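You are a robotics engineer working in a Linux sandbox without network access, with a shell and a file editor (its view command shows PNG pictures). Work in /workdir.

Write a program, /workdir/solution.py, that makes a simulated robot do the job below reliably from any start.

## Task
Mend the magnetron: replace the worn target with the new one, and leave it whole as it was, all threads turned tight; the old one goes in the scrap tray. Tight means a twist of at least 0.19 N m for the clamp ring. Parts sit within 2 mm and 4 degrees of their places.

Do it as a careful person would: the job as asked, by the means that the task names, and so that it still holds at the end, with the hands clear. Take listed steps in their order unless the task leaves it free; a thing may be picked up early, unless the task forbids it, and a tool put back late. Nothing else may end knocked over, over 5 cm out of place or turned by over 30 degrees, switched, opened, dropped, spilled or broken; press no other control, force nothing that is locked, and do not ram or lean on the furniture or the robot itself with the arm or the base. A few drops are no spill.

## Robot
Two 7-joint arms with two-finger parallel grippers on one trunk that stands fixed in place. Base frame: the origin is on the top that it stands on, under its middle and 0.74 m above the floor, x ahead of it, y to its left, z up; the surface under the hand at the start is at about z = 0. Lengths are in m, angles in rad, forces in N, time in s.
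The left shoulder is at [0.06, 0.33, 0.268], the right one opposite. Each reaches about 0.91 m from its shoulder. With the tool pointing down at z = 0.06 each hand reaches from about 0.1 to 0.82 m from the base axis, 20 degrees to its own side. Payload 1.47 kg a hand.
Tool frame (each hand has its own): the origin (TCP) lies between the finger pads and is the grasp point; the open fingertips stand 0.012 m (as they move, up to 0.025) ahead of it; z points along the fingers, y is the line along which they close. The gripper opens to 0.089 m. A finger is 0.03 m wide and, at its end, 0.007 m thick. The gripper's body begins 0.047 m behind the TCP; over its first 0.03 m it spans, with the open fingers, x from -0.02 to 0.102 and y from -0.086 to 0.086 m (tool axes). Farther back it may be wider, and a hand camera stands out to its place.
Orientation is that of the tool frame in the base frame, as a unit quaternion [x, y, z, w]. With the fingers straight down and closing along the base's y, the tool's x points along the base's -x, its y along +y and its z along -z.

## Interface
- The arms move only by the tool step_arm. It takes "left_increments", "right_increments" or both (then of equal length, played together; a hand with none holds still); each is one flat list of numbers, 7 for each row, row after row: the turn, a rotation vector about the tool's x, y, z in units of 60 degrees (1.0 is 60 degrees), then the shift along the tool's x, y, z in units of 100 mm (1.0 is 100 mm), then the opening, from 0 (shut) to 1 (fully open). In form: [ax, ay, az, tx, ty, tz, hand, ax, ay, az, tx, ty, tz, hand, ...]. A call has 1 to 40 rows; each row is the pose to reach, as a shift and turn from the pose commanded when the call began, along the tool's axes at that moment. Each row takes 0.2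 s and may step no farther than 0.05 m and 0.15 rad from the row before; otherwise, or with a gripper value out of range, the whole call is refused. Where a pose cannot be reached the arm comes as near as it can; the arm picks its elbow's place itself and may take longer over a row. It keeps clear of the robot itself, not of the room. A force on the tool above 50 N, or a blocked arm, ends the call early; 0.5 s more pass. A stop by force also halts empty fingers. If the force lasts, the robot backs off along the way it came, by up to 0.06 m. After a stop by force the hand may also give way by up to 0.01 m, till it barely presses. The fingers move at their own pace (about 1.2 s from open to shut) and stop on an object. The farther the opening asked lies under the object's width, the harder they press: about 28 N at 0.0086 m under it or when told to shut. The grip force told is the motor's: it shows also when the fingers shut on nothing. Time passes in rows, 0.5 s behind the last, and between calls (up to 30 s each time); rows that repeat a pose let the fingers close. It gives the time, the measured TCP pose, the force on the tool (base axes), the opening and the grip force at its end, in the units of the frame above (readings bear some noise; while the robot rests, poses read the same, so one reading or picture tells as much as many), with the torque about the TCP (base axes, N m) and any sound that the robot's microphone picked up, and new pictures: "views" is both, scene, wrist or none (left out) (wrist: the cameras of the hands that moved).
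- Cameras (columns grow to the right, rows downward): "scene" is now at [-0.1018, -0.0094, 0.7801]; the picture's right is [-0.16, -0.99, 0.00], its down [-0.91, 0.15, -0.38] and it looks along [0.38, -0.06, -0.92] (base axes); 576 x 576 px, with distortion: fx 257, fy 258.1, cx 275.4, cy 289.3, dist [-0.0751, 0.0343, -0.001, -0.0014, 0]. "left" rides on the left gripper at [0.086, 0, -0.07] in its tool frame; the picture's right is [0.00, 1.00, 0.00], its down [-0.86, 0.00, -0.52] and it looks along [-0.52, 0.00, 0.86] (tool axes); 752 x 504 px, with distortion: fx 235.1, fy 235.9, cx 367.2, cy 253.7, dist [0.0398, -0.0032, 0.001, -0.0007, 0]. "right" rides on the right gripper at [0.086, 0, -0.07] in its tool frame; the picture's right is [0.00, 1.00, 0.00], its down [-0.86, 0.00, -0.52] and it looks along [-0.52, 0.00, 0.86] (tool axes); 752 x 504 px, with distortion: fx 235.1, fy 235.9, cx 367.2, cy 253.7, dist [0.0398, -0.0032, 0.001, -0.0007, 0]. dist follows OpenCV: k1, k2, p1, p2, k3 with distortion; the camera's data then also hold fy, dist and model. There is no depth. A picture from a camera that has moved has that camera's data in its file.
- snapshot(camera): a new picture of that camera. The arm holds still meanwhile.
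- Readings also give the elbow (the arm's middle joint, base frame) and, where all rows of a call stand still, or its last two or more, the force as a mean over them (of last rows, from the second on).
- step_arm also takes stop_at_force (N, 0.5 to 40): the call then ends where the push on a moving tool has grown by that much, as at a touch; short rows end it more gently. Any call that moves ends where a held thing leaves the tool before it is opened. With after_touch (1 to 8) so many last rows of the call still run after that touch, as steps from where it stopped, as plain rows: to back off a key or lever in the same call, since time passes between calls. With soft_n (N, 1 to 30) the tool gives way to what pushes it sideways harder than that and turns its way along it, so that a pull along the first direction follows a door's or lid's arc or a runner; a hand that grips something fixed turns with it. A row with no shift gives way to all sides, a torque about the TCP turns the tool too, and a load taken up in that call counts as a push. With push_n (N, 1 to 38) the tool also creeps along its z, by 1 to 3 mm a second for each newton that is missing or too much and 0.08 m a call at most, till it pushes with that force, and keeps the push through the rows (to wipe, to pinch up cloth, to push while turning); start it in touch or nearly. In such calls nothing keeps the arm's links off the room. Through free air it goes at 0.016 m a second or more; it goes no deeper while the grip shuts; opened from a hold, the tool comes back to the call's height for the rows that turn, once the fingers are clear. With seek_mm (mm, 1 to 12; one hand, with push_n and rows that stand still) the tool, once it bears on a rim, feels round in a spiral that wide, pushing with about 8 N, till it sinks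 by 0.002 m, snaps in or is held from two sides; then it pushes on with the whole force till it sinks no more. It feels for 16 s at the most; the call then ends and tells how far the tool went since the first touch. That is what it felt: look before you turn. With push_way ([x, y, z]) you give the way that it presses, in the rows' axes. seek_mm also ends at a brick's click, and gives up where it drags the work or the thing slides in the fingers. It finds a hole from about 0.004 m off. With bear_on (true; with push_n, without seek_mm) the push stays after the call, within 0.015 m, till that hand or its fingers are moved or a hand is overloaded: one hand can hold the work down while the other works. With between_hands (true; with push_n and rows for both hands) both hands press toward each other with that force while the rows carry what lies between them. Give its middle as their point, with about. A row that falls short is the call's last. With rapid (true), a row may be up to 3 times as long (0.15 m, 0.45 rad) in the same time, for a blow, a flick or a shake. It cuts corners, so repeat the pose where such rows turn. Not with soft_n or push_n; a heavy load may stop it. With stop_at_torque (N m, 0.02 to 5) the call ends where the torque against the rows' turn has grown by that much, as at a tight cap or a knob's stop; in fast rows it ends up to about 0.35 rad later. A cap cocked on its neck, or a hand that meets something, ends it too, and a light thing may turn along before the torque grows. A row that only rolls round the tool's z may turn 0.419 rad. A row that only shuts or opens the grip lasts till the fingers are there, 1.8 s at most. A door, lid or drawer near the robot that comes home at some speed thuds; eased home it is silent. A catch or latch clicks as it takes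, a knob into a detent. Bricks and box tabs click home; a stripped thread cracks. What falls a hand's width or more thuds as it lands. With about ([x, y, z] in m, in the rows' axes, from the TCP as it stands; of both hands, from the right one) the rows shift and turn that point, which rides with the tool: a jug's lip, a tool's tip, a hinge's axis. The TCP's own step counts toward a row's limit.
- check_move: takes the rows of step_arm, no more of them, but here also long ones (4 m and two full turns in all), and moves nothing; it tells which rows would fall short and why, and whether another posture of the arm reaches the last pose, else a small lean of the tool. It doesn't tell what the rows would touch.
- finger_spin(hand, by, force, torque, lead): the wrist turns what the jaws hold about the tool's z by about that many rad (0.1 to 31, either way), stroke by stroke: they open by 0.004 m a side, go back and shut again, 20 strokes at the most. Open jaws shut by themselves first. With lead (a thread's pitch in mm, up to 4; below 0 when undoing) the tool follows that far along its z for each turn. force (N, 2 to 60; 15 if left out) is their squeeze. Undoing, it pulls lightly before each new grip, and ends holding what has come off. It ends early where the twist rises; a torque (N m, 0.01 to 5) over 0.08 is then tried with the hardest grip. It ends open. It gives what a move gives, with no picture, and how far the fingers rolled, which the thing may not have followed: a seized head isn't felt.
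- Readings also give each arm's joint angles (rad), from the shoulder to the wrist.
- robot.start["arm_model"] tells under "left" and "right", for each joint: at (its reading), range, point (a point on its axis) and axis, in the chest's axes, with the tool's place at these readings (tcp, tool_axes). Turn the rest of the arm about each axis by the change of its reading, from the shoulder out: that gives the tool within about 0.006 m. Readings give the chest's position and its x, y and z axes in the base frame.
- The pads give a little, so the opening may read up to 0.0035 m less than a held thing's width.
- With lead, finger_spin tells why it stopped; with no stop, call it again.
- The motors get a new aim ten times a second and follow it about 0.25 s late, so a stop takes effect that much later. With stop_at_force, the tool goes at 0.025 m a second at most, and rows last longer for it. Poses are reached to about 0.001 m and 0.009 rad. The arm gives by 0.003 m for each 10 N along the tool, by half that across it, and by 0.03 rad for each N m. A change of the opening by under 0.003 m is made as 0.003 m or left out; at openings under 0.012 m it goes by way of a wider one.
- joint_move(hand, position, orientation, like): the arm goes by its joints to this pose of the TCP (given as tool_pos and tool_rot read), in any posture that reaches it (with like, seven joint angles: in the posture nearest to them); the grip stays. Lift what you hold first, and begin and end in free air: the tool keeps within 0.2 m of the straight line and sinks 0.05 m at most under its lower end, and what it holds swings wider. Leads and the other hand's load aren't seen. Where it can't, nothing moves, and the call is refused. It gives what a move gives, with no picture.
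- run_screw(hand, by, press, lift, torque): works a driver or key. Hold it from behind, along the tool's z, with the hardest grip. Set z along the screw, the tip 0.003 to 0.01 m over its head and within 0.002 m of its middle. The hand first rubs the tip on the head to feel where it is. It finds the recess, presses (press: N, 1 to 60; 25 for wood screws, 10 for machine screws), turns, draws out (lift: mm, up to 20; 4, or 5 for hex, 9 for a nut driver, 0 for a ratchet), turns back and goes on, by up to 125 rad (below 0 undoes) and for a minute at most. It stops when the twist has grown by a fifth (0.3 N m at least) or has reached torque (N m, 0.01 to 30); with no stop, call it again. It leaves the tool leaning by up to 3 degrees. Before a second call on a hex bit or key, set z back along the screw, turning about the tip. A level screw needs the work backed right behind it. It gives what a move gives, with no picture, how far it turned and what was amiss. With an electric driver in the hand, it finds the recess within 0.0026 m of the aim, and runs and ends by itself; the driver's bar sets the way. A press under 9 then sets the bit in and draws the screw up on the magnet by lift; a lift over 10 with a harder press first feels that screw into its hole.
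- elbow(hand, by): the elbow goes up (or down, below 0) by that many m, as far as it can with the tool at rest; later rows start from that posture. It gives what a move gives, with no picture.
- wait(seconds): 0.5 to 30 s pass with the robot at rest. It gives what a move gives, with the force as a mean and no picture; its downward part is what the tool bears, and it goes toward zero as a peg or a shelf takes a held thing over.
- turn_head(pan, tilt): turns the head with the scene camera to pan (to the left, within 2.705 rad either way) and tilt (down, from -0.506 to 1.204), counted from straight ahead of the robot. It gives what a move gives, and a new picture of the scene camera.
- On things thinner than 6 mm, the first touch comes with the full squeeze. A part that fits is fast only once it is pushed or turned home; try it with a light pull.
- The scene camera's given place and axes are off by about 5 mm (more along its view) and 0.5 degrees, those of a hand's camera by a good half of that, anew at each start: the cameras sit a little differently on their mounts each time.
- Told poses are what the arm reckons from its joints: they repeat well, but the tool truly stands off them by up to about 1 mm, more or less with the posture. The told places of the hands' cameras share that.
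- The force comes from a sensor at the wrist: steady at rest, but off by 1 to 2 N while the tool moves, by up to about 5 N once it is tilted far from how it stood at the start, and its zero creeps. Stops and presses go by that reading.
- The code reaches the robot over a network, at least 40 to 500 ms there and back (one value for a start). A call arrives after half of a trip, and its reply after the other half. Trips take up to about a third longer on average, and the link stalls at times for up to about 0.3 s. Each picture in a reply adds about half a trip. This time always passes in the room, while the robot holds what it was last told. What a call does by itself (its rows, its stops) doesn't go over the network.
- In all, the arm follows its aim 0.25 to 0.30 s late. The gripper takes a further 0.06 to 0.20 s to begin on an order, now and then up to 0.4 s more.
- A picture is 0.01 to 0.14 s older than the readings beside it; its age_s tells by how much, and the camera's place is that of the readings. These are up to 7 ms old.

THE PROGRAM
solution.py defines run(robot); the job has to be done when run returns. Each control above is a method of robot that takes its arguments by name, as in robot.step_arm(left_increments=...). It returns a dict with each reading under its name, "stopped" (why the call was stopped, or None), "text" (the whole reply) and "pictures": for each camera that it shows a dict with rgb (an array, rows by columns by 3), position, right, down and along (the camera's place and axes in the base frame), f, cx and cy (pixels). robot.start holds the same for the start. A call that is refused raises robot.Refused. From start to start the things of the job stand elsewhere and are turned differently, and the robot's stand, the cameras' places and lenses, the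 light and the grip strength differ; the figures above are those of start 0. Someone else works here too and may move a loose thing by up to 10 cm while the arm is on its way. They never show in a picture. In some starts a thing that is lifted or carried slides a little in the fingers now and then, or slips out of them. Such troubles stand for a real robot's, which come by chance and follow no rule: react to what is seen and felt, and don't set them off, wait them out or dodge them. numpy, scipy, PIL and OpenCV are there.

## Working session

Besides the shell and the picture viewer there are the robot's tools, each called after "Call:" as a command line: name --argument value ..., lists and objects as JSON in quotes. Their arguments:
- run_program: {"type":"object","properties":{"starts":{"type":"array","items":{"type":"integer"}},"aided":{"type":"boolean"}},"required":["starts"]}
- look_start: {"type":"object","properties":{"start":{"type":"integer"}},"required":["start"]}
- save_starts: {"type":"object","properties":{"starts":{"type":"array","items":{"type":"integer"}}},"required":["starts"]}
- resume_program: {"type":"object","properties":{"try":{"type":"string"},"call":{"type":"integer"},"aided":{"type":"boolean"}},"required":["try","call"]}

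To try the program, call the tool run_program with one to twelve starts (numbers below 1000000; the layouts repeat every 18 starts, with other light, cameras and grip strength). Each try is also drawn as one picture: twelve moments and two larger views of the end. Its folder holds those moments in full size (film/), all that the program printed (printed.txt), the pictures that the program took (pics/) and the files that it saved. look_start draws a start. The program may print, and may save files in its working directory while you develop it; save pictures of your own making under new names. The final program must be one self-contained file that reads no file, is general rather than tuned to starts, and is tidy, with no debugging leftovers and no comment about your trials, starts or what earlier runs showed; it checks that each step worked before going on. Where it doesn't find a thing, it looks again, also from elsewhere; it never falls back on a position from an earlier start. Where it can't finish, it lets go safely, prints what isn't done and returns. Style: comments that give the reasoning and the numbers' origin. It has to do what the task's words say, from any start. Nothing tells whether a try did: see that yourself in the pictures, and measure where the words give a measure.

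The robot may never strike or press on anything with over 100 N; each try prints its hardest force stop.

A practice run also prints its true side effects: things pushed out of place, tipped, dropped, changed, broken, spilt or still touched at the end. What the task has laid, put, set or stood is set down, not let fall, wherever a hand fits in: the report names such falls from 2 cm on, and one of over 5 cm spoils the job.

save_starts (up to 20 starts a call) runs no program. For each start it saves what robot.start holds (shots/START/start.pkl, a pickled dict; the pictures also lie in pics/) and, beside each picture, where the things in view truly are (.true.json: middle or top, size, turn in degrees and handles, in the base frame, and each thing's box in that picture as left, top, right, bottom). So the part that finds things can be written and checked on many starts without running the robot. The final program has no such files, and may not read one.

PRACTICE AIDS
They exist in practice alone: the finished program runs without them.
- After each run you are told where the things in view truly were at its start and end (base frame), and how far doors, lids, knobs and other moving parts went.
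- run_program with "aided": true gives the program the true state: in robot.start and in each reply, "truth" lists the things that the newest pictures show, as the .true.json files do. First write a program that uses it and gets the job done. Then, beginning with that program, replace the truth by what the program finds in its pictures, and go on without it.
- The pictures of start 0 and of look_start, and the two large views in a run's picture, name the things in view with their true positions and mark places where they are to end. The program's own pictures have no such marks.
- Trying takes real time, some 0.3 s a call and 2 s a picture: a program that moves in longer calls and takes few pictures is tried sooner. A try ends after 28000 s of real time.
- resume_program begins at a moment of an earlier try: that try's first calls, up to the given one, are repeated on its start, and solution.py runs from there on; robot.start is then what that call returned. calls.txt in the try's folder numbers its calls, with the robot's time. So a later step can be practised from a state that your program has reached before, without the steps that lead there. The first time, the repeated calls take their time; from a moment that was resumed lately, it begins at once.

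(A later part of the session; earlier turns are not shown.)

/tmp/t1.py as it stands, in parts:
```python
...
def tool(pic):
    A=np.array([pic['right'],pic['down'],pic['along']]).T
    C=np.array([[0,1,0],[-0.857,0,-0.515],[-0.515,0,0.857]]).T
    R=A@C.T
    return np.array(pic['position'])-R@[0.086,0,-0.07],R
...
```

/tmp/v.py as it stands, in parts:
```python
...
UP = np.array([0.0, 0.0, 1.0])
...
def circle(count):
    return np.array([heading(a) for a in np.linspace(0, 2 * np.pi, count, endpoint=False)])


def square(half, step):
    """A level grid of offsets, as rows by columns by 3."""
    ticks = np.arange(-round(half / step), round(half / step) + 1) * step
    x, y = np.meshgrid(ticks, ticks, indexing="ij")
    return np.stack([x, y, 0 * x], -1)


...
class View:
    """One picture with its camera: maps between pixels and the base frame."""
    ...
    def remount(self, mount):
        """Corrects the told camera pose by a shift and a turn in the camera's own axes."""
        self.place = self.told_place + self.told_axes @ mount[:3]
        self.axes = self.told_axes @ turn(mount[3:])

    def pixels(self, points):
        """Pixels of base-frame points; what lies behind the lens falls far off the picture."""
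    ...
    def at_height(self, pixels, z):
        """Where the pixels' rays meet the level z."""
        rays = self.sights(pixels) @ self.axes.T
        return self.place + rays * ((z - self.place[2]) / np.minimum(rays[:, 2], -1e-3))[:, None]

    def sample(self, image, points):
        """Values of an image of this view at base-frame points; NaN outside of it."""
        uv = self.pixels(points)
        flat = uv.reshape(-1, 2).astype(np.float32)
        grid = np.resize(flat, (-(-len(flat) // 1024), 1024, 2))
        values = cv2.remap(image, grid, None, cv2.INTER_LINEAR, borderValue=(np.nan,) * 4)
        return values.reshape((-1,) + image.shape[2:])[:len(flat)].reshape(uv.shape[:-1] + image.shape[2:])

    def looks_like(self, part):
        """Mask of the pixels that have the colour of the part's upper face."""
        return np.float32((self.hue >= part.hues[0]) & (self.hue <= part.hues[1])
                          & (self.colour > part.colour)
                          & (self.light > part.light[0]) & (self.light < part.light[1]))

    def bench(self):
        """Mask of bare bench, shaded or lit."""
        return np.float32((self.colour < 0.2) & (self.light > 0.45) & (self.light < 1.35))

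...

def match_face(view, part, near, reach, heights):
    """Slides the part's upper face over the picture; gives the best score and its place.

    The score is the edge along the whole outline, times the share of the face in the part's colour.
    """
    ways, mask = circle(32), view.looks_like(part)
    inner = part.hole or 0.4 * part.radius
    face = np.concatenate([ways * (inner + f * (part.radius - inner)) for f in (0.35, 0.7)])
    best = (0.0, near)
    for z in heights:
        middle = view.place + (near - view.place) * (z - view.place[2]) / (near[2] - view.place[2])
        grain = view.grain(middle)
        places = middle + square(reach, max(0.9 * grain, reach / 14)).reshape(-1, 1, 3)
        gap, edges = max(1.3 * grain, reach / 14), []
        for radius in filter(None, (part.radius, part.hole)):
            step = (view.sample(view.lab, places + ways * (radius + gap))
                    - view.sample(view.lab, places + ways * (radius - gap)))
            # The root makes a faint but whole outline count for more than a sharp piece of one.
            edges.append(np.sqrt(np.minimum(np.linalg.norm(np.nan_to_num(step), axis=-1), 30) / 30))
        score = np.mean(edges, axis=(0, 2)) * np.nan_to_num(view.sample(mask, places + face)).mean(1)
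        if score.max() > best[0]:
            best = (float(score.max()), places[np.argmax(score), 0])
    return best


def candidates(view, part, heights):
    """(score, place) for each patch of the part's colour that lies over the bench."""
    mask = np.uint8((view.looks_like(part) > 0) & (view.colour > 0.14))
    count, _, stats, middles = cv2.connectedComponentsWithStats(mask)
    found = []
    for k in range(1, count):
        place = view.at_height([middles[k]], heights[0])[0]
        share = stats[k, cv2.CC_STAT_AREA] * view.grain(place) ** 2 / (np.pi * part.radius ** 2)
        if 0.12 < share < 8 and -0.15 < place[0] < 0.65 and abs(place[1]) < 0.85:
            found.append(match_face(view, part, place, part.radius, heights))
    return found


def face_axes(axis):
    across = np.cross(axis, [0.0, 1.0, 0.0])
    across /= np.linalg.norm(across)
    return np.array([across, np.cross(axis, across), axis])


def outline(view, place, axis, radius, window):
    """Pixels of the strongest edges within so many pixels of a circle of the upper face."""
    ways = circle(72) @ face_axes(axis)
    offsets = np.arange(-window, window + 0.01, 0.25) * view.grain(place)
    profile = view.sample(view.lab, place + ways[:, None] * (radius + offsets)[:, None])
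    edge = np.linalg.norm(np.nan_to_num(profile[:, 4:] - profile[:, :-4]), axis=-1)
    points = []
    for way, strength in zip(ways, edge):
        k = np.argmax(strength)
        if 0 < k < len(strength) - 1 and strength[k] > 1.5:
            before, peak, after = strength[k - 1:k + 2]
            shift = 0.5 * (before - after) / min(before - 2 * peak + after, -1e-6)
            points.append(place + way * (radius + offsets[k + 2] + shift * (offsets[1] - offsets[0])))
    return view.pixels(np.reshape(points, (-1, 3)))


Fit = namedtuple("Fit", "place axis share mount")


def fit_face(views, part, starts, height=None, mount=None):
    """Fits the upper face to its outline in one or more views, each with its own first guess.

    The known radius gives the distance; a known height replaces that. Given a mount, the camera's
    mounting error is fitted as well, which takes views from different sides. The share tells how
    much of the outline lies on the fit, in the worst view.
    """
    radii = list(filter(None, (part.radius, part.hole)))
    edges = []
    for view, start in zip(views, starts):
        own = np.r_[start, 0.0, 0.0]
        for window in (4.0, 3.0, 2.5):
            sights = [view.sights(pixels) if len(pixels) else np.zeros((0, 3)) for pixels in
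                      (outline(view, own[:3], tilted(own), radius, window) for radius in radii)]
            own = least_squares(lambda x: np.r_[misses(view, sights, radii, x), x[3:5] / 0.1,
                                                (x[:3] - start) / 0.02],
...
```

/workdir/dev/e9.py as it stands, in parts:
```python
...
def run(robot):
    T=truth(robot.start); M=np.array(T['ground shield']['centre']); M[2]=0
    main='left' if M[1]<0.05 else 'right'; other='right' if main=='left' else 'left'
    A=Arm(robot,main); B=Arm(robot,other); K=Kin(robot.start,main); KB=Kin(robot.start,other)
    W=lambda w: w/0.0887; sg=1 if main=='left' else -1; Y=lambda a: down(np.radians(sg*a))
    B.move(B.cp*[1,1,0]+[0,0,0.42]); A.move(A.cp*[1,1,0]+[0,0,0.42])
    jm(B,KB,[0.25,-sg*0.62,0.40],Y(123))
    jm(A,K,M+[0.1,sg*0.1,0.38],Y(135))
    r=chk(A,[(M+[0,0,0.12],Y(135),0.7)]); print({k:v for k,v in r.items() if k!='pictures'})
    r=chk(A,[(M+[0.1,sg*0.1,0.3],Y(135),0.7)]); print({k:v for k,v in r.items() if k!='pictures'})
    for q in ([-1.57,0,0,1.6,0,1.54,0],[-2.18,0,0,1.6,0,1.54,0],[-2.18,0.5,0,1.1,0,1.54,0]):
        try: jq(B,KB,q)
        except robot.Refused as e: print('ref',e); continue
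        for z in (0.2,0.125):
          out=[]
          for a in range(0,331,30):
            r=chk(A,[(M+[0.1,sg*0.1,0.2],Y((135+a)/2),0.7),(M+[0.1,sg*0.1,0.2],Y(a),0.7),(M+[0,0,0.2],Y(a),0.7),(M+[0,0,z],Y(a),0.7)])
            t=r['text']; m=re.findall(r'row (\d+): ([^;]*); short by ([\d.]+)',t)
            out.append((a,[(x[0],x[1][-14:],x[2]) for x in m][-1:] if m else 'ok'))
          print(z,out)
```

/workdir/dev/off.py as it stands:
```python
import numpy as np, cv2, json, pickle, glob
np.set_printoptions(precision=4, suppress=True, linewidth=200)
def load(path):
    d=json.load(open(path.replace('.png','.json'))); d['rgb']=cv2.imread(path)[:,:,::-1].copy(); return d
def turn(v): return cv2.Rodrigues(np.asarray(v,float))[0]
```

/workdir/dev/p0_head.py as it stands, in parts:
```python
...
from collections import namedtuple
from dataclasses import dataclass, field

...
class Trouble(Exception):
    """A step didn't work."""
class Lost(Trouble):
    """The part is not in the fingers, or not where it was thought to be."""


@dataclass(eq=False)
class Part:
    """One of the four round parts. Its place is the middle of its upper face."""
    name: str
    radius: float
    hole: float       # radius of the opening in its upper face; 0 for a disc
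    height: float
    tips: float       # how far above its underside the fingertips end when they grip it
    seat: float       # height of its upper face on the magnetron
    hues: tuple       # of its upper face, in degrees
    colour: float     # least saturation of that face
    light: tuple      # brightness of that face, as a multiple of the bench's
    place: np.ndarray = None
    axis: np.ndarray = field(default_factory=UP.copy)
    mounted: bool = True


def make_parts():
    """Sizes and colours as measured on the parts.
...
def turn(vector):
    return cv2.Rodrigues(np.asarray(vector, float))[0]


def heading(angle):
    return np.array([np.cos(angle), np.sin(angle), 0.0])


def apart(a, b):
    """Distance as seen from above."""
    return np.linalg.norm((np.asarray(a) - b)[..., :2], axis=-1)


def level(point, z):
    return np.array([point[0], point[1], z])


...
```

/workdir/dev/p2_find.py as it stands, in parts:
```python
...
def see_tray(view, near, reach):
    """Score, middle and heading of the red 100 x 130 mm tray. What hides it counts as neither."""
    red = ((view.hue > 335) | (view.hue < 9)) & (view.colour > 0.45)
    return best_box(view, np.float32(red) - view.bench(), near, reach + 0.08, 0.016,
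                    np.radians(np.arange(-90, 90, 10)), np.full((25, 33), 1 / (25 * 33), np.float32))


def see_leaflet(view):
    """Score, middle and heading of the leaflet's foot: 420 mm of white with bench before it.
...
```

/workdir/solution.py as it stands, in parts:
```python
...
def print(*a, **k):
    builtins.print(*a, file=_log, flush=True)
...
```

View /tmp/m2.png

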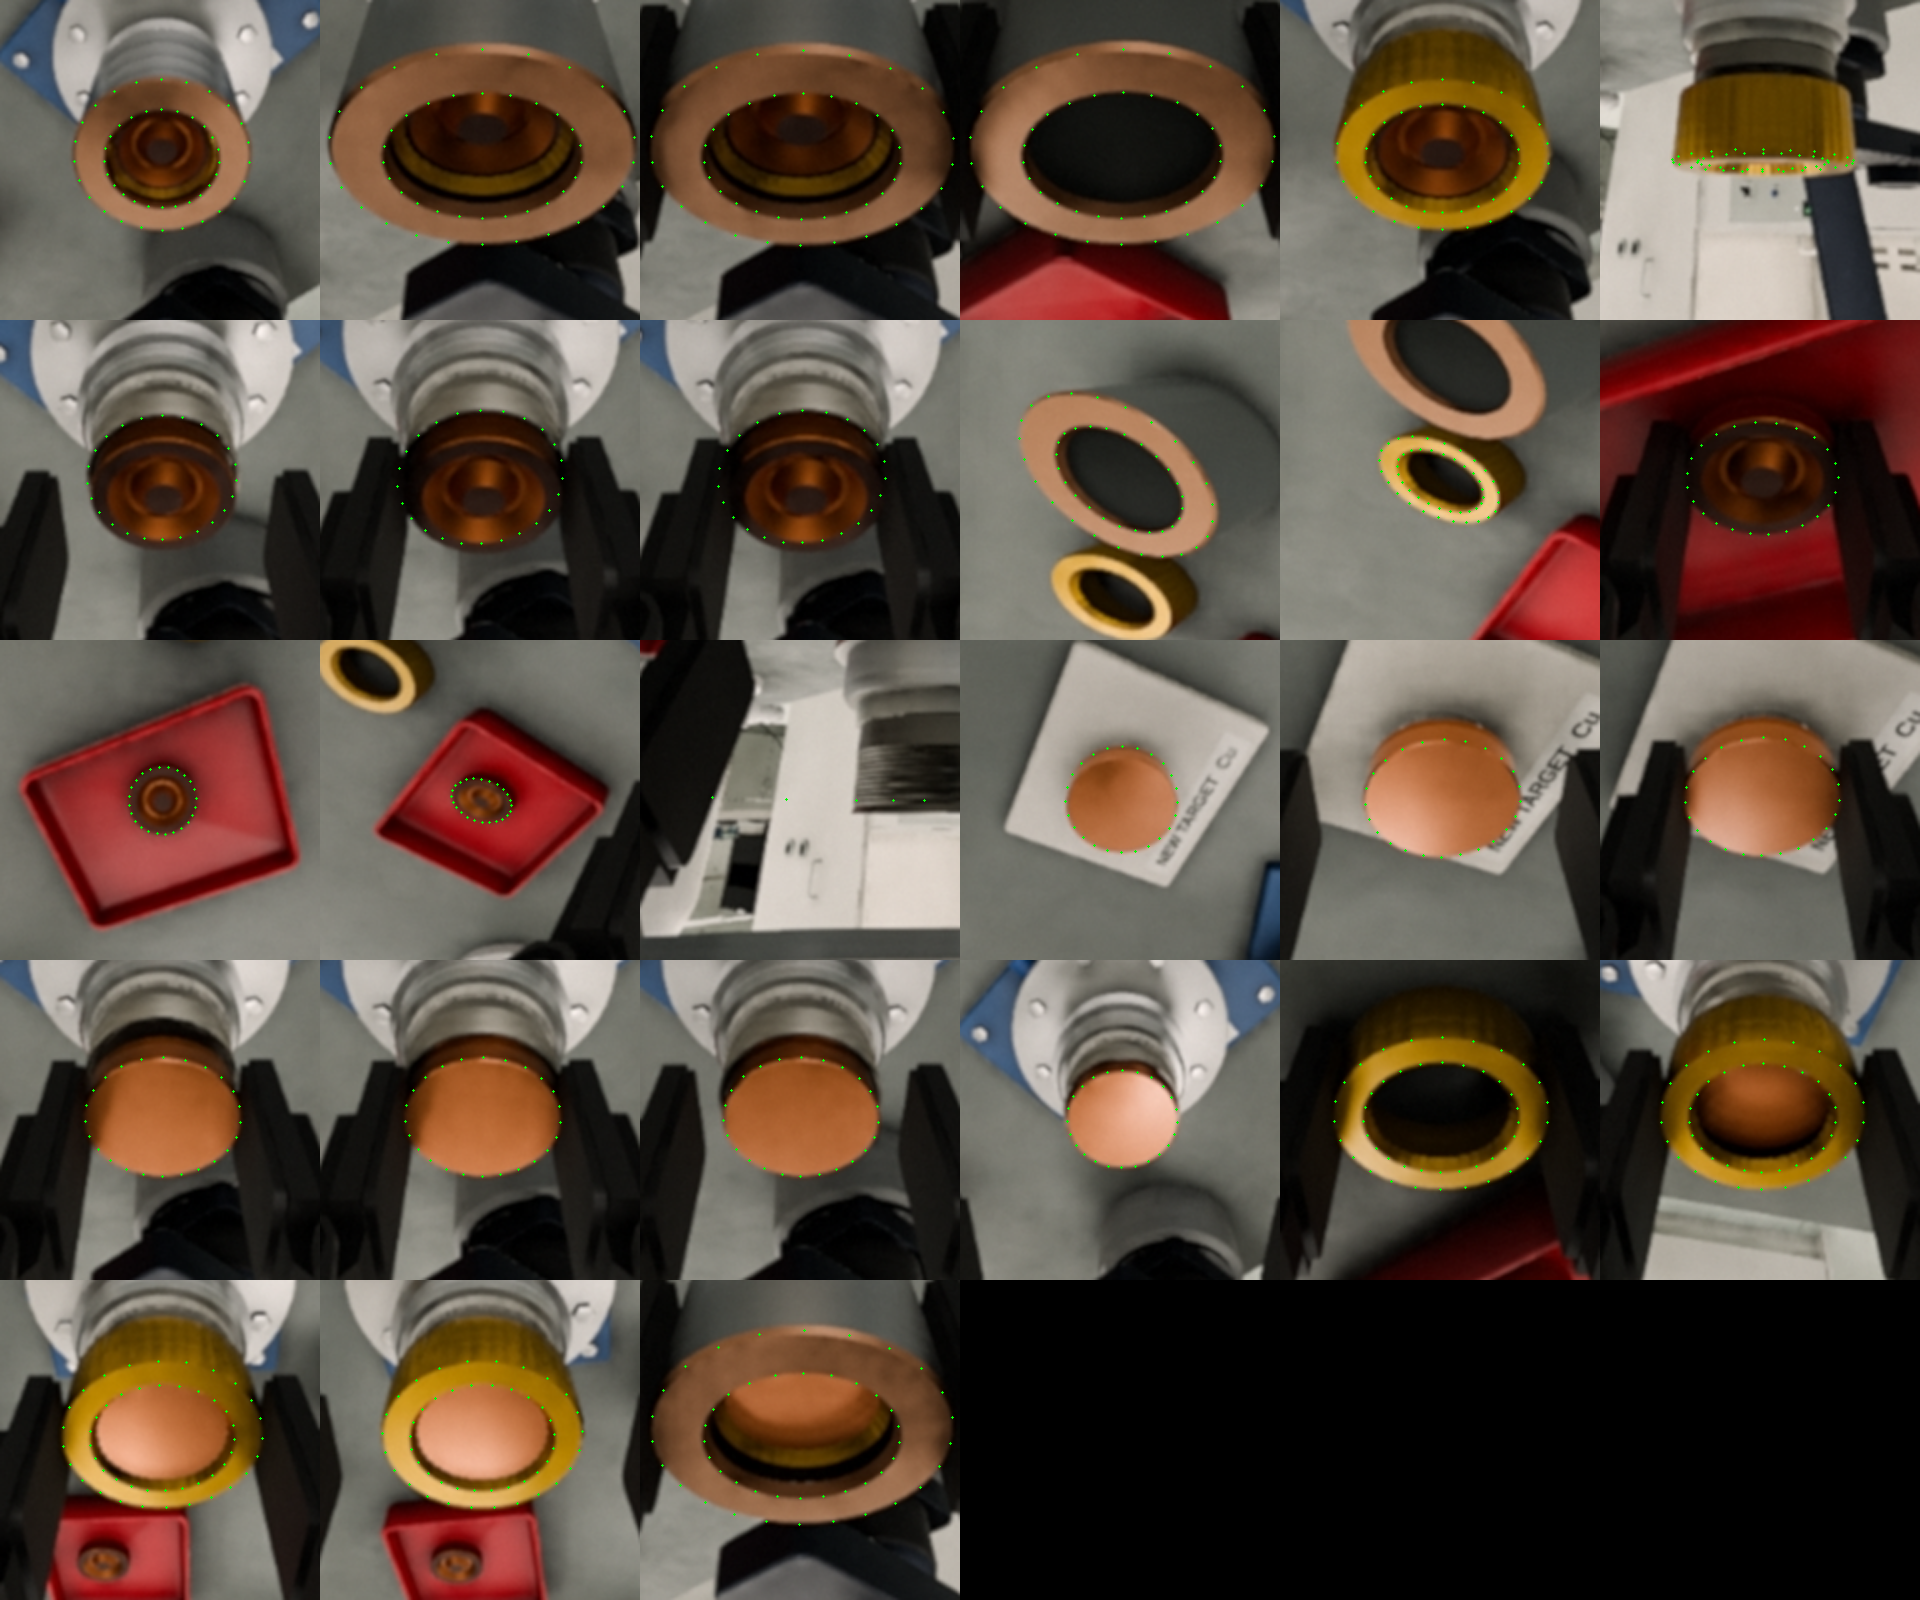

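```bash
cd /workdir && python3 - <<'EOF'
s=open('dev/p2_find.py').read()
a=s.index('def match_face'); b=s.index('def candidates')
s=s[:a]+'''def face_axes(axis):
    across = np.cross([0.0, 1.0, 0.0], axis)
    across /= np.linalg.norm(across)
    return np.array([across, np.cross(axis, across), axis])


def rims(view, part, place, axis, count):
    """The part's edges in this view, as (radius, depth under the upper face, directions).

    A disc's side has the colour of its face, so on the near side its lower edge is the plain one.
    The upper edge counts there only if it lies 5 pixels from that or more.
    """
    ways = circle(count) @ face_axes(axis)
    if part.hole:
        return [(part.radius, 0.0, ways), (part.hole, 0.0, ways)]
    sight = (view.place - place) / np.linalg.norm(view.place - place)
    side = part.height * (ways @ sight) / view.grain(place)
    found = [(part.radius, 0.0, ways[(side <= 0) | (side > 5)]), (part.radius, part.height, ways[side > 0])]
    return [rim for rim in found if len(rim[2])]


def match_face(view, part, near, reach, heights):
    """Slides the part's upper face over the picture; gives the best score and its place.

    The score is the edge along the whole outline, times the share of the face in the part's colour.
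    """
    mask, inner = view.looks_like(part), part.hole or 0.4 * part.radius
    face = np.concatenate([circle(32) * (inner + f * (part.radius - inner)) for f in (0.35, 0.7)])
    best = (0.0, near)
    for z in heights:
        middle = view.place + (near - view.place) * (z - view.place[2]) / (near[2] - view.place[2])
        grain = view.grain(middle)
        places = middle + square(reach, max(0.9 * grain, reach / 14)).reshape(-1, 1, 3)
        gap = max(1.3 * grain, reach / 14)
        steps = np.hstack([view.sample(view.lab, places - depth * UP + ways * (radius + gap))
                           - view.sample(view.lab, places - depth * UP + ways * (radius - gap))
                           for radius, depth, ways in rims(view, part, middle, UP, 32)])
        # The root makes a faint but whole outline count for more than a sharp piece of one.
        edges = np.sqrt(np.minimum(np.linalg.norm(np.nan_to_num(steps), axis=-1), 30) / 30)
        score = edges.mean(1) * np.nan_to_num(view.sample(mask, places + face)).mean(1)
        if score.max() > best[0]:
            best = (float(score.max()), places[np.argmax(score), 0])
    return best


'''+'''def candidates(view, part, z):
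    """(score, place) for each patch of the part's colour over the bench, taken to lie at height z."""
    mask = np.uint8((view.looks_like(part) > 0) & (view.colour > 0.14))
    count, _, stats, middles = cv2.connectedComponentsWithStats(mask)
    found = []
    for k in range(1, count):
        place = view.at_height([middles[k]], z)[0]
        share = stats[k, cv2.CC_STAT_AREA] * view.grain(place) ** 2 / (np.pi * part.radius ** 2)
        if 0.12 < share < 8 and -0.15 < place[0] < 0.65 and abs(place[1]) < 0.85:
            found.append(match_face(view, part, place, part.radius, [z]))
    return found


def trace(view, middle, radius, ways, window):
    """Sights of the strongest edges within so many pixels of a circle."""
    offsets = np.arange(-window, window + 0.01, 0.25) * view.grain(middle)
    profile = view.sample(view.lab, middle + ways[:, None] * (radius + offsets)[:, None])
    edge = np.linalg.norm(np.nan_to_num(profile[:, 4:] - profile[:, :-4]), axis=-1)
    points = []
    for way, strength in zip(ways, edge):
        k = np.argmax(strength)
        if 0 < k < len(strength) - 1 and strength[k] > 1.5:
            before, peak, after = strength[k - 1:k + 2]
            shift = 0.5 * (before - after) / min(before - 2 * peak + after, -1e-6)
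            points.append(middle + way * (radius + offsets[k + 2] + shift * (offsets[1] - offsets[0])))
    return view.sights(view.pixels(points)) if points else np.zeros((0, 3))


def tilted(x):
    """The face's normal from the two slopes in a fit's unknowns."""
    return np.r_[x[3:5], 1.0] / np.sqrt(1 + x[3] ** 2 + x[4] ** 2)


def misses(view, edges, x):
    """How far traced edges lie from the part's circles, in units of their 0.4 pixel scatter."""
    axis, rows = tilted(x), []
    for radius, depth, sights in edges:
        middle, rays = x[:3] - depth * axis, sights @ view.axes.T
        hits = view.place + rays * ((middle - view.place) @ axis / (rays @ axis))[:, None]
        rows.append((np.linalg.norm(hits - middle, axis=1) - radius) / (0.4 * view.grain(middle)))
    return np.concatenate(rows)


Fit = namedtuple("Fit", "place axis share mount")


def fit_face(views, part, starts, height=None, mount=None):
    """Fits the part to its outline in one or more views, each with its own first guess.

    The known radius gives the distance; a known height replaces that. Given a mount, the camera's
    mounting error is fitted as well, which takes views from different sides. The share tells how
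    much of the outline lies on the fit, in the worst view.
    """
    traced, sought = [], []
    for view, start in zip(views, starts):
        own = np.r_[start, 0.0, 0.0]
        for window in (4.0, 3.0, 2.5):
            circles = rims(view, part, own[:3], tilted(own), 72)
            edges = [(radius, depth, trace(view, own[:3] - depth * tilted(own), radius, ways, window))
                     for radius, depth, ways in circles]
            own = least_squares(lambda x: np.r_[misses(view, edges, x), x[3:5] / 0.1, (x[:3] - start) / 0.02],
                                own, loss="cauchy", x_scale=0.01).x
        traced.append(edges)
        sought.append(sum(len(ways) for _, _, ways in circles))

    def residuals(x):
        rows = [x[3:5] / 0.1, [] if height is None else [(x[2] - height) / 1e-6]]
        if mount is not None:
            # The mount is told to about 3 mm and 0.3 degrees.
            rows.append(x[5:] / ([0.003] * 3 + [0.005] * 3))
            for view in views:
                view.remount(x[5:])
        return np.concatenate(rows + [misses(v, edges, x) for v, edges in zip(views, traced)])

    first = np.r_[own[:2], own[2] if height is None else height, own[3:], [] if mount is None else mount]
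    rough = least_squares(residuals, first, loss="soft_l1", x_scale=0.01).x
    x = least_squares(residuals, rough, loss="cauchy", x_scale=0.01).x
    residuals(x)
    share = min(np.sum(np.abs(misses(v, edges, x)) < 2) / n for v, edges, n in zip(views, traced, sought))
    return Fit(x[:3], tilted(x), share, x[5:])


'''
open('dev/p2_find.py','w').write(s)
EOF
cat dev/p0_head.py dev/off.py dev/p1_view.py dev/p2_find.py > /tmp/v.py; python3 /tmp/t1.py
```

```text
027 shield score 0.89 [-0.2 -4.1  0. ] fit [-0.2 -3.5 -0.5] [0.6 0.2] share 0.81 tool [ 4.3 -0.5 63.5] 0.20 0.05 0.03
028 shield score 0.82 [-1.3 -2.   0. ] fit [ 0.1 -3.3  1.8] [-0.1 -0. ] share 0.70 tool [  3.5  -0.2 -13.1] 0.09 0.05 0.03
029 shield score 0.80 [-2.4 -2.   0. ] fit [-0.6 -2.9  1.2] [0.4 0.1] share 0.67 tool [  3.1   1.3 -12.4] 0.08 0.05 0.04
051 shield score 0.87 [ 1.4 -4.9  4. ] fit [-1.4 -2.2  1.8] [-0.1 -0.1] share 0.78 tool [  3.2   1.4 -12.7] 0.08 0.05 0.04
057 ring score 0.94 [-1.3 -2.   0. ] fit [-0.9 -2.5  1. ] [0.  0.5] share 0.94 tool [ 1.6 -0.2  7.3] 0.08 0.05 0.03
060 ring score 0.43 [ 0.9 -4.1  0. ] fit [ 0.9 -4.4  0. ] [0.2 0. ] share 0.22 tool [-39.    0.5   6.8] 0.08 0.05 0.03
137 worn target score 0.79 [  8.8 -11.3   8. ] fit [  7.6 -10.8   6.5] [-1.  -1.3] share 0.44 tool [13.7  0.6 20. ] 0.08 0.04 0.03
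139 worn target score 0.67 [ 10.6 -10.9   8. ] fit [  9.5 -11.7   7.5] [-1.2 -0.4] share 0.47 tool [15.5  0.5  7.6] 0.08 0.04 0.03
142 worn target score 0.67 [-3.4 -0.7 -8. ] fit [-1.  -1.6 -4.3] [-2.2 -0.2] share 0.52 tool [ 1.   0.9 20.7] 0.08 0.04 0.04
137 shield score 0.96 [ 3.  -3.1 -0. ] fit [ 3.2 -1.3 -0.7] [-0.   0.3] share 0.86 tool [  35.4 -171.3  104.9] 0.09 0.05 0.03
137 ring score 0.98 [ 4.6  4.1 -4. ] fit [ 5.4  5.  -4.6] [-0.2 -0.4] share 0.92 tool [ -33.7 -240.9  141.4] 0.08 0.03 0.02
148 worn target score 0.59 [-9.5  1.6 -8. ] fit [-8.   0.8 -5.8] [-7.3  1.5] share 0.59 tool [-7.   1.7 22.1] 0.08 0.04 0.03
151 worn target score 0.76 [ 0.6 -2.2 -8. ] fit [-1.6 -2.1 -9.4] [-14.    3.2] share 0.97 tool [  0.6   2.1 194.1] 0.08 0.03 0.02
153 worn target score 0.86 [ 2.7  7.3 -8. ] fit [  2.5   9.4 -10.4] [-1.7 -0.1] share 0.99 tool [-136.7 -214.5  195.1] 0.08 0.02 0.02
155 new target score 0.00 [ 3. -2.  0.] fit [ 3. -2.  0.] [0. 0.] share 0.00 tool [160.3  -5.5   0.1] 0.08 0.04 0.01
159 new target score 0.81 [-3.4 -4.1 -0. ] fit [-3.  -3.4 -0.4] [0.6 0.8] share 0.86 tool [ 2.2  2.9 72. ] 0.08 0.04 0.02
160 new target score 0.82 [-2.5 -5.9  4. ] fit [-2.7 -3.6  1.5] [-1.6 -2.2] share 0.70 tool [ 2.1  2.4 16.2] 0.08 0.04 0.03
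162 new target score 0.82 [-1.3 -2.  -0. ] fit [-1.4 -3.8  2.2] [-1.1  0.9] share 0.72 tool [ 2.7  1.2 15.5] 0.08 0.04 0.04
168 new target score 0.86 [-2. -5.  8.] fit [-2.3 -4.5  7.6] [ 1.8 -1.5] share 0.84 tool [ 2.4  1.4 16.5] 0.08 0.04 0.03
176 new target score 0.86 [ 2.4 -5.8  4. ] fit [ 1.1 -4.5  2.1] [1.1 0.2] share 0.78 tool [ 4.4  1.2 14.5] 0.08 0.04 0.02
186 new target score 0.97 [ 2.4 -5.8  4. ] fit [ 1.2 -4.6  1.9] [ 1.2 -0.2] share 0.82 tool [ 3.9  1.  15.1] 0.08 0.04 0.02
187 new target score 0.94 [ 2.5 -5.8  4. ] fit [ 1.7 -4.7  1.7] [ 0.8 -0.3] share 0.81 tool [ 4.5  1.6 70. ] 0.08 0.03 0.02
192 ring score 0.96 [-3.4 -0.9  0. ] fit [-2.1 -1.8  1. ] [ 0.1 -0.2] share 0.90 tool [0.9 1.3 5.8] 0.08 0.05 0.02
198 ring score 0.87 [ 0.9 -0.9  0. ] fit [ 0.5 -1.4 -0.4] [ 0.7 -0.3] share 0.94 tool [ 1.3  1.3 12.8] 0.08 0.05 0.03
280 ring score 0.91 [-2.4 -2.   0. ] fit [-2.3 -2.3  0.6] [-0.8  0.2] share 0.89 tool [ 1.2  1.3 14.9] 0.07 0.05 0.02
283 ring score 0.95 [-2.4 -2.   0. ] fit [-2.4 -1.7  0.2] [-0.3 -0. ] share 0.94 tool [ 1.   1.3 15.1] 0.08 0.05 0.02
296 shield score 0.85 [ 0.8 -3.8 -8. ] fit [-0.8 -2.3 -9.7] [ 0.2 -0.3] share 0.73 tool [  1.3   1.3 -12.7] 0.07 0.04 0.03
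```

```bash
cd /workdir && python3 - <<'EOF'
s=open('dev/p2_find.py').read()
s=s.replace('''def rims(view, part, place, axis, count):
    """The part's edges in this view, as (radius, depth under the upper face, directions).

    A disc's side has the colour of its face, so on the near side its lower edge is the plain one.
    The upper edge counts there only if it lies 5 pixels from that or more.
    """''','''def rims(view, part, place, axis, count, whole=False):
    """The part's edges in this view, as (radius, depth under the upper face, directions).

    A disc's side has the colour of its face. Where that side shows under 5 pixels wide, its lower
    edge stands in for the upper one; the whole outline has that lower edge all along.
    """''')
s=s.replace('''    found = [(part.radius, 0.0, ways[(side <= 0) | (side > 5)]), (part.radius, part.height, ways[side > 0])]
''','''    upper = (side <= 0) | (side > 5)
    found = [(part.radius, 0.0, ways[upper]), (part.radius, part.height, ways[side > 0 if whole else ~upper])]
''')
s=s.replace("rims(view, part, middle, UP, 32)])","rims(view, part, middle, UP, 32, whole=True)])")
open('dev/p2_find.py','w').write(s)
EOF
cat > dev/p3_arm.py <<'EOF'
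# ---------------------------------------------------------------- moving
# A pose is [x, y, z, yaw, lean]: the TCP, the side on which the hand camera stands, and how far
# the fingers are swung away from that side. Poses are blended number by number.

OPEN = 0.0887     # the widest opening
TRAVEL = 0.21     # TCP height at which a held shield clears the magnetron by 30 mm
HOVER = 0.06      # the hand looks at a spot from this far above its pose there
READY = [0.0, -0.5, 0.0, 1.9, 0.0, 1.74, 0.0]     # hand high before its shoulder, wrist mid-range
FOLDING = [-1.1, -0.3, 0.0, 1.9, 0.0, 1.54, 0.0]
FOLDED = [-2.18, 0.2, 0.0, 1.5, 0.0, 1.44, 0.0]   # turned out and back, clear of the other arm

Frame = namedtuple("Frame", "place axes")


def tool_axes(yaw, lean):
    return np.array([heading(yaw), heading(yaw - np.pi / 2), -UP]).T @ turn([0.0, -lean, 0.0])


def raised(pose, by):
    return pose + [0, 0, by, 0, 0]


def blend(poses, step):
    """Rows from the first pose through the others, within the limit of 0.15 rad a row."""
    rows = []
    for a, b in zip(poses, poses[1:]):
        count = max(np.linalg.norm((b - a)[:3]) / step, np.linalg.norm((b - a)[3:]) / 0.13, 1)
        rows += list(np.linspace(a, b, int(np.ceil(count)) + 1)[1:])
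    return rows


def fingertips(opening):
    """How far the fingertips stand ahead of the TCP, as felt on the bench: they swing as they shut."""
    return np.interp(opening, [0, 0.02, 0.038, 0.049, 0.058, 0.07, OPEN],
                     [0.0252, 0.0258, 0.025, 0.0235, 0.0221, 0.0195, 0.013])


def hold_on(part, lean):
    """The place of a well gripped part in the tool frame.

    Leaning fingers dip a corner, 15 mm from their middle; it stays 1.5 mm above the underside.
    """
    tips = max(part.tips, 0.0015 + 0.015 * abs(np.sin(lean)))
    return fingertips(2 * part.radius) * UP + tool_axes(0, lean).T @ UP * (part.height - tips)


def pose_for(place, yaw, lean, hold):
    """The pose that brings a point of the tool frame to that place."""
    return np.r_[place - tool_axes(yaw, lean) @ hold, yaw, lean]


class Arm:
    """One arm. Rows count from the commanded pose, which is not told, so it is kept as the aim."""

    def __init__(self, robot, side):
        self.robot, self.side = robot, side
        self.model = robot.start["arm_model"][side]
        self.chest = Frame(np.array(robot.start["chest position"]), np.array(robot.start["chest axes"]).T)
        self.base = level(self.chest.place + self.chest.axes @ self.model["point"][0], 0.0)
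        self.mount = np.zeros(6)
        self.held = None    # the part in the fingers
        self.hold = None    # its place in the tool frame
        self.read(robot.start)
        self.take_aim()
        self.jaws = min(self.opening, OPEN)

    def read(self, reply):
        self.tool = Frame(np.array(reply[self.side + "_tool_pos"]),
                          Rotation.from_quat(reply[self.side + "_tool_rot"]).as_matrix())
        self.force = np.array(reply[self.side + "_force"])
        self.twist = reply[self.side + "_torque"][2]
        self.opening = reply[self.side + "_opening"]
        self.text = reply["text"]

    def take_aim(self):
        """Takes the measured pose for the commanded one."""
        axes, self.aim = self.tool.axes, self.tool
        self.pose = np.r_[self.tool.place, np.arctan2(axes[0, 1], -axes[1, 1]), -np.arcsin(axes[2, 0])]

    def increments(self, poses):
        rows = [np.r_[Rotation.from_matrix(self.aim.axes.T @ tool_axes(*pose[3:])).as_rotvec() / np.radians(60),
                      self.aim.axes.T @ (pose[:3] - self.aim.place) / 0.1, self.jaws / OPEN] for pose in poses]
        return {self.side + "_increments": np.concatenate(rows).tolist()}

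    def reaches(self, poses):
        text = self.robot.check_move(**self.increments(poses))["text"]
        log("      check", np.round(poses[-1], 3), text[:200].replace("\n", " "))  #DBG
        return "every row is in reach" in text

    def move(self, *poses, step=0.04, still=0, **stops):
        """Goes through the poses and stays for some rows; tells whether it was stopped."""
        rows = blend([self.pose, *poses], step) + [poses[-1]] * still
        for first in range(0, len(rows), 40):
            some = rows[first:first + 40]
            reply = self.robot.step_arm(**self.increments(some), **stops)
            self.read(reply)
            self.pose, self.aim = some[-1], Frame(some[-1][:3], tool_axes(*some[-1][3:]))
            show(self, reply, stops)  #DBG
            if reply["stopped"]:
                self.take_aim()
            # The pads give by up to 3.5 mm, so a narrower opening means that the part has gone.
            if self.held and (self.opening < 2 * self.held.radius - 0.005 or "left the" in str(reply["stopped"])):
                part, self.held = self.held, None
                raise Lost(part, "slipped out of the fingers")
            if reply["stopped"]:
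                return True
        return False

    def travel(self, *poses, **options):
        """A move through free air."""
        if self.move(*poses, **options) or np.linalg.norm(self.tool.place - poses[-1][:3]) > 0.01:
            self.take_aim()
            raise Trouble("the %s arm didn't get to its place" % self.side)

    def settle(self, pose, within=0.0005):
        """Travels to the pose and takes out the millimetre by which the joints stop short."""
        self.travel(pose)
        for _ in range(3):
            if np.linalg.norm(self.tool.place - pose[:3]) < within:
                break
            self.take_aim()
            self.travel(pose)

    def touch(self, depth, push=2.0):
        """Sinks by that depth at the most, till it bears with that push; tells whether it does.

        A stop by force leaves the tool barely touching. The arm gives 1 mm for about 2.3 N, so
        steps of 0.7 mm build the push up gently.
        """
        free, lowest = self.force[2], self.pose[2] - depth
        self.move(raised(self.pose, -depth), step=0.001, stop_at_force=3)
        while self.force[2] - free < push:
            if self.pose[2] < lowest - 0.003:
                return False
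            self.move(raised(self.pose, -0.0007), still=1)
        return True

    def spread(self, opening):
        self.jaws, self.held = min(opening, OPEN), None
        self.move(self.pose, still=1)

    def grip(self, part):
        self.jaws = 0.0
        self.move(self.pose, still=2)
        if not -0.004 < self.opening - 2 * part.radius < 0.002:
            raise Lost(part, "is not between the fingers")
        self.held = part

    def look(self):
        picture = self.robot.snapshot(camera=self.side)["pictures"][self.side]
        return View(picture, self.mount)

    def swing(self, joints):
        """Goes by the joints to a posture; the arm model gives the tool's pose there."""
        turned, shift = np.eye(3), np.zeros(3)
        for angle, at, point, axis in zip(joints, *(self.model[key] for key in ("at", "point", "axis"))):
            pivot, step = turned @ point + shift, turn(turned @ axis * (angle - at))
            turned, shift = step @ turned, step @ (shift - pivot) + pivot
        place = self.chest.place + self.chest.axes @ (turned @ self.model["tcp"] + shift)
        axes = self.chest.axes @ turned @ np.transpose(self.model["tool_axes"])
        reply = self.robot.joint_move(hand=self.side, position=place.tolist(), like=joints,
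                                      orientation=Rotation.from_matrix(axes).as_quat().tolist())
        self.read(reply)
        self.take_aim()
        show(self, reply, {"swing": reply[self.side + "_joint angles"]})  #DBG
        if np.linalg.norm(self.tool.place - place) > 0.02:
            raise Trouble("the %s arm didn't get to its posture" % self.side)

    def yaws(self, place):
        """Yaws for work at that place, those with the wrist near mid-range first.

        The camera stays on the open side, away from the mast and the arms' bases.
        """
        outward = np.arctan2(*(place - self.base)[1::-1])
        yaws = [yaw for yaw in np.radians(np.arange(-135, 136, 22.5)) if abs(yaw - outward) < 2.5]
        return sorted(yaws, key=lambda yaw: abs(yaw - 0.6 * outward))


# ---------------------------------------------------------------- the bench

def hand_points(opening, held):
    """The underside of fingers, gripper body and camera in the tool frame, and of what is held."""
    finger = [(0.0, fingertips(opening)), (0.007, fingertips(opening)), (0.015, 0.0), (0.03, -0.02)]
    points = [(x, side * (opening / 2 + out), z)
              for x in (-0.015, 0.0, 0.015) for side in (-1, 1) for out, z in finger]
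    points += [(x, y, -0.047) for x in np.linspace(-0.04, 0.102, 7) for y in np.linspace(-0.086, 0.086, 8)]
    if held:
        points += list(circle(8) * held.radius + UP * (fingertips(opening) + held.tips))
    return np.array(points)


class Room:
    """What stands on the bench, as a height over each point."""

    def __init__(self, parts):
        self.parts = parts
        self.cathode = None   # its axis, at the height that the main arm's readings give the bench
        self.rest = None      # middle of the new target's rest
        self.leaflet = None   # frame at the middle of its foot
        self.tray = None      # frame at the middle of its floor

    def seat(self, part):
        return self.cathode + part.seat * UP

    def in_tray(self, place, margin=0.0):
        """Whether a place lies that far inside of the tray's 94 x 124 mm floor."""
        local = np.abs((place - self.tray.place) @ self.tray.axes)
        return (local[..., 0] < 0.047 - margin) & (local[..., 1] < 0.062 - margin)

    def backdrop(self, points, margin):
        """Height of the leaflet, which rises 265 mm over 190 mm, and of the wall with its pipes."""
        local = (points - self.leaflet.place) @ self.leaflet.axes
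        wedge = np.clip(1.4 * (local[..., 0] + margin), 0, 0.275) * (np.abs(local[..., 1]) < 0.21 + margin)
        return np.where(points[..., 0] + margin > 0.53, 1.0, wedge)

    def top(self, points, margin, without=None):
        """Height of whatever stands within the margin of each point, with some room above it."""
        # The magnetron's column, flange, water fittings and foot; the rest's plate; loose parts.
        posts = [(self.cathode, 0.03, 0.142), (self.cathode, 0.056, 0.062), (self.cathode, 0.075, 0.04),
                 (self.cathode, 0.097, 0.014), (self.rest, 0.055, 0.01)]
        posts += [(part.place, part.radius, part.place[2] + 0.008)
                  for part in self.parts if not part.mounted and part is not without]
        rim = self.in_tray(points, -margin - 0.003) & ~self.in_tray(points, margin)
        heights = [height * (apart(points, middle) < radius + margin) for middle, radius, height in posts]
        return np.max(heights + [0.028 * rim, self.backdrop(points, margin)], axis=0)

    def clear(self, poses, opening, held=None, without=None):
        """Whether the hand keeps 10 mm from everything in these poses."""
        hand = hand_points(opening, held)
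        points = np.array([pose[:3] + hand @ tool_axes(*pose[3:]).T for pose in poses])
        top = self.top(points, 0.01, without or held)
        return bool(np.all((top == 0) | (points[..., 2] > top)))

    def way(self, start, goal, opening, held):
        """Waypoints to a goal, or None. Long ways bow out to x = 0.26, round mast and bases."""
        if apart(start, goal) < 0.08 and self.clear(blend([start, goal], 0.01), opening, held):
            return [goal]
        middle = np.maximum((start + goal) / 2, [0.26, -np.inf, TRAVEL, -np.inf, -np.inf])
        legs = []
        for end in (start, goal):
            above = raised(end, max(TRAVEL - end[2], 0.0))
            # The end itself isn't judged: the hand may have to get out of a tight place.
            options = [leg for leg in ([], [above]) if self.clear(blend([(leg or [end])[0], middle], 0.01), opening, held)]
            if not options:
                return None
            legs.append(options[0])
        return legs[0] + [middle] + legs[1] + [goal]

    def free_spots(self, part, arms, near):
        """Places on the bare bench for a part, roomy ones near the given place first.

        They lie where each of the arms works upright at ease: 0.23 to 0.62 m from its base.
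        """
        spots = (square(0.5, 0.02) + [0.3, 0.0, part.height]).reshape(-1, 3)
        spots = spots[(spots[:, 0] > 0.19) & (spots[:, 0] < 0.41)]
        for arm in arms:
            spots = spots[(apart(spots, arm.base) > 0.23) & (apart(spots, arm.base) < 0.62)]
        margins = part.radius + np.array([0.015, 0.03, 0.045, 0.06, 0.075])
        space = np.sum([self.top(spots, margin, part) == 0 for margin in margins], axis=0)
        order = np.argsort(apart(spots, near) - 0.08 * space)
        chosen = []
        for spot in spots[order][space[order] > 0]:
            if len(chosen) < 5 and all(apart(spot, other) > 0.05 for other in chosen):
                chosen.append(spot)
        return chosen


EOF
cat > dev/p4_job.py <<'EOF'
# ---------------------------------------------------------------- the job

LEANS = (0.0, 0.2, 0.3)   # a lean gains reach near the bases; at 0.3 a target is held by 4 mm only
POST = 0.018              # height of the post on which the new target lies
PITCH = 0.0012            # the ring's thread: 3 turns raise it by 3.5 mm
TIGHT = 0.29              # N m: half as much again as asked, and less than the ring comes with


class Job:
    def __init__(self, robot):
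        self.robot = robot
        self.shield, self.ring, self.worn, self.new = parts = make_parts()
        self.room = Room(parts)
        self.arms = [Arm(robot, "left"), Arm(robot, "right")]
        self.main = None    # the arm that works at the magnetron
        self.arm = None     # the arm that is out
        self.yaws = None    # first, middle and last yaw of a stroke of the main arm's wrist there
        self.ring_top = None

    # ------------------------------------------------------------ finding things

    def scene(self, pan=0.0):
        return View(self.robot.turn_head(pan=pan, tilt=1.2)["pictures"]["scene"])

    def survey(self):
        """Turns both arms away and finds leaflet, magnetron, tray and new target."""
        for arm in self.arms:
            # The hand is about to turn round: up over the leaflet, and back from the wall.
            arm.move(np.r_[min(arm.pose[0], 0.34), arm.pose[1], 0.42, arm.pose[3:]])
        views = []
        for arm in self.arms:
            arm.swing(READY)
            views.append(arm.look())
            arm.swing(FOLDING)
            arm.swing(FOLDED)
        for pan in (0.0, 0.5, -0.5):
            views.append(self.scene(pan))
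            score, foot, angle = see_leaflet(views[-1])
            log("leaflet", score, foot, np.degrees(angle), true("leaflet"))  #DBG
            if score > 0.5:
                break
        self.room.leaflet = Frame(foot, turn(angle * UP))
        self.shield.place = self.find(self.shield, views, [self.shield.seat])
        self.room.cathode = level(self.shield.place, 0.0)
        self.ring.place, self.worn.place = self.room.seat(self.ring), self.room.seat(self.worn)
        self.find_tray(views, [0.25, 0.0], 0.6)
        self.new.place = self.find(self.new, views, [POST + self.new.height, self.new.height])
        self.room.rest = self.new.place
        self.main = max(self.arms, key=lambda arm: apart(arm.base, self.room.cathode))

    def find_tray(self, views, near, reach):
        score, middle, angle = max((see_tray(view, near, reach) for view in views), key=lambda seen: seen[0])
        log("tray", score, middle, np.degrees(angle), true("scrap tray"))  #DBG
        if score < 0.4:
            raise Trouble("the scrap tray is not in sight")
        self.room.tray = Frame(level(middle, 0.004), turn(angle * UP))

    def mistaken(self, view, part, place):
        """Whether a look-alike lies in that line of sight: a picture on the leaflet, or a part."""
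        pixel = view.pixels(place)
        if self.room.backdrop(view.at_height(pixel, 0.0)[0], 0.0) > 0.01:
            return True
        return not part.hole and any(
            apart(view.at_height(pixel, other.place[2])[0], other.place) < other.radius + 0.005
            for other in self.room.parts if other is not part and other.place is not None)

    def find(self, part, views, heights):
        """The place that looks most like the part in all views together."""
        best = (0.0, None)
        for view in views:
            for score, place in (found for z in heights for found in candidates(view, part, z)):
                if score > 0.5 and not self.mistaken(view, part, place):
                    # Things that merely share the colour score up to 0.45.
                    votes = [match_face(other, part, place, 0.015, [place[2]])[0] - 0.45 for other in views]
                    log("   candidate", part.name, place, round(score, 2), np.round(votes, 2))  #DBG
                    best = max(best, (np.sum(np.maximum(votes, 0)), place), key=lambda seen: seen[0])
        log("found", part.name, best, true(part))  #DBG
        if best[0] < 0.1:
            raise Lost(part, "is not in sight")
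        return best[1]

    def search(self, part):
        """Looks for a part that is not where it was, from more and more places."""
        arm, views = self.arm, []
        heights = [part.height, POST + part.height, part.seat]
        for y in (arm.pose[1], -0.25, 0.25, 0.0):
            try:
                self.go(np.array([0.3, np.clip(y, -0.3, 0.3), 0.3, 0.0, 0.0]))
                views += [arm.look(), self.scene()]
                part.place = self.find(part, views, heights)
                break
            except Trouble:
                continue
        else:
            raise Trouble("the %s is nowhere in sight" % part.name)
        part.mounted = bool(apart(part.place, self.room.cathode) < 0.02)

    def measure(self, part, view, near, reach, spread):
        """Fits the part's face within a reach of a place and a spread of its height; None if absent."""
        heights = near[2] + np.arange(-spread, spread + 1e-6, 0.003)
        score, place = match_face(view, part, near, reach, heights)
        fit = fit_face([view], part, [place], None if spread else near[2]) if score > 0.5 else None
        log("   measure", part.name, "score %.2f" % score, mm(place), fit and (mm(fit.place), np.degrees(fit.axis[:2]).round(1), round(fit.share, 2)), true(part))  #DBG
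        return fit if fit and fit.share > 0.4 else None

    def sight(self, part):
        """Looks from the hand at a loose part and notes its place."""
        view = self.arm.look()
        # The worn target is too dark for its size to tell its height.
        spread = 0.0 if part is self.worn else 0.009
        fit = self.measure(part, view, part.place, 0.02, spread)
        if fit is None:
            part.place = self.find(part, [view], [part.height, POST + part.height])
            return
        floors = np.array([self.room.tray.place[2] * self.room.in_tray(fit.place), POST]) + part.height
        floor = floors[np.argmin(np.abs(floors - fit.place[2]))]
        part.place = fit.place
        if abs(floor - fit.place[2]) < 0.005:
            part.place = view.at_height(view.pixels(fit.place), floor)[0]

    def gauge(self):
        """Looks at the part between the fingers; notes where it sits and gives its lean."""
        arm, part = self.arm, self.arm.held
        fit = self.measure(part, arm.look(), arm.tool.place + arm.tool.axes @ arm.hold, 0.01, 0.009)
        if fit is None:
            return None
        arm.hold = arm.tool.axes.T @ (fit.place - arm.tool.place)
        log("   hold", mm(arm.hold), "nominal", mm(hold_on(part, arm.pose[4])))  #DBG
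        return float(np.arcsin(fit.axis @ heading(arm.pose[3])))

    # ------------------------------------------------------------ carrying things

    def use(self, arm):
        """Brings that arm out, after turning the other away."""
        if self.arm is not arm:
            if self.arm:
                self.withdraw()
                self.arm.swing(FOLDING)
                self.arm.swing(FOLDED)
            self.arm = arm
            arm.swing(FOLDING)
            arm.swing(READY)

    def withdraw(self):
        self.go(np.r_[self.arm.base + [0.3, 0.0, 0.42], 0.0, 0.0])

    def go(self, goal):
        arm = self.arm
        way = self.room.way(arm.pose, goal, self.width(), arm.held)
        if way is None:
            raise Trouble("no clear way")
        arm.travel(*way)

    def width(self):
        return 2 * self.arm.held.radius if self.arm.held else self.arm.jaws

    def plan(self, part, place, lean):
        """A pose in which the hand has room and reach to take the part at that place, or None."""
        arm = self.arm
        for yaw in arm.yaws(place):
            low = pose_for(place, yaw, lean, hold_on(part, lean))
            if self.room.clear([low], 2 * part.radius + 0.016, without=part):
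                way = self.room.way(arm.pose, raised(low, HOVER), self.width(), arm.held)
                if way and arm.reaches(way + [low]):
                    return low
        return None

    def pick(self, part, lean=0.0):
        """Takes a loose part up. It may have been moved, so it is looked at down to the last."""
        arm = self.arm
        for _ in range(4):
            low, planned = self.plan(part, part.place, lean), part.place
            if low is None:
                raise Trouble("the %s is out of reach" % part.name)
            self.go(raised(low, HOVER))
            arm.spread(2 * part.radius + 0.02)
            self.sight(part)
            if apart(part.place, planned) < 0.025:
                break
        else:
            raise Lost(part, "doesn't keep its place")
        arm.hold = hold_on(part, lean)
        # From here the fingertips are 8 mm above the part.
        over = part.height - part.tips + 0.008
        arm.travel(raised(pose_for(part.place, low[3], lean, arm.hold), over), stop_at_force=6)
        planned = part.place
        self.sight(part)
        if apart(part.place, planned) > 0.012:
            raise Trouble("the %s has been moved" % part.name)
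        low = pose_for(part.place, low[3], lean, arm.hold)
        arm.settle(raised(low, over), 0.001)
        arm.travel(low, step=0.004, stop_at_force=5)
        arm.grip(part)
        arm.travel(raised(low, HOVER), step=0.015)

    def put(self, places, lean=0.0):
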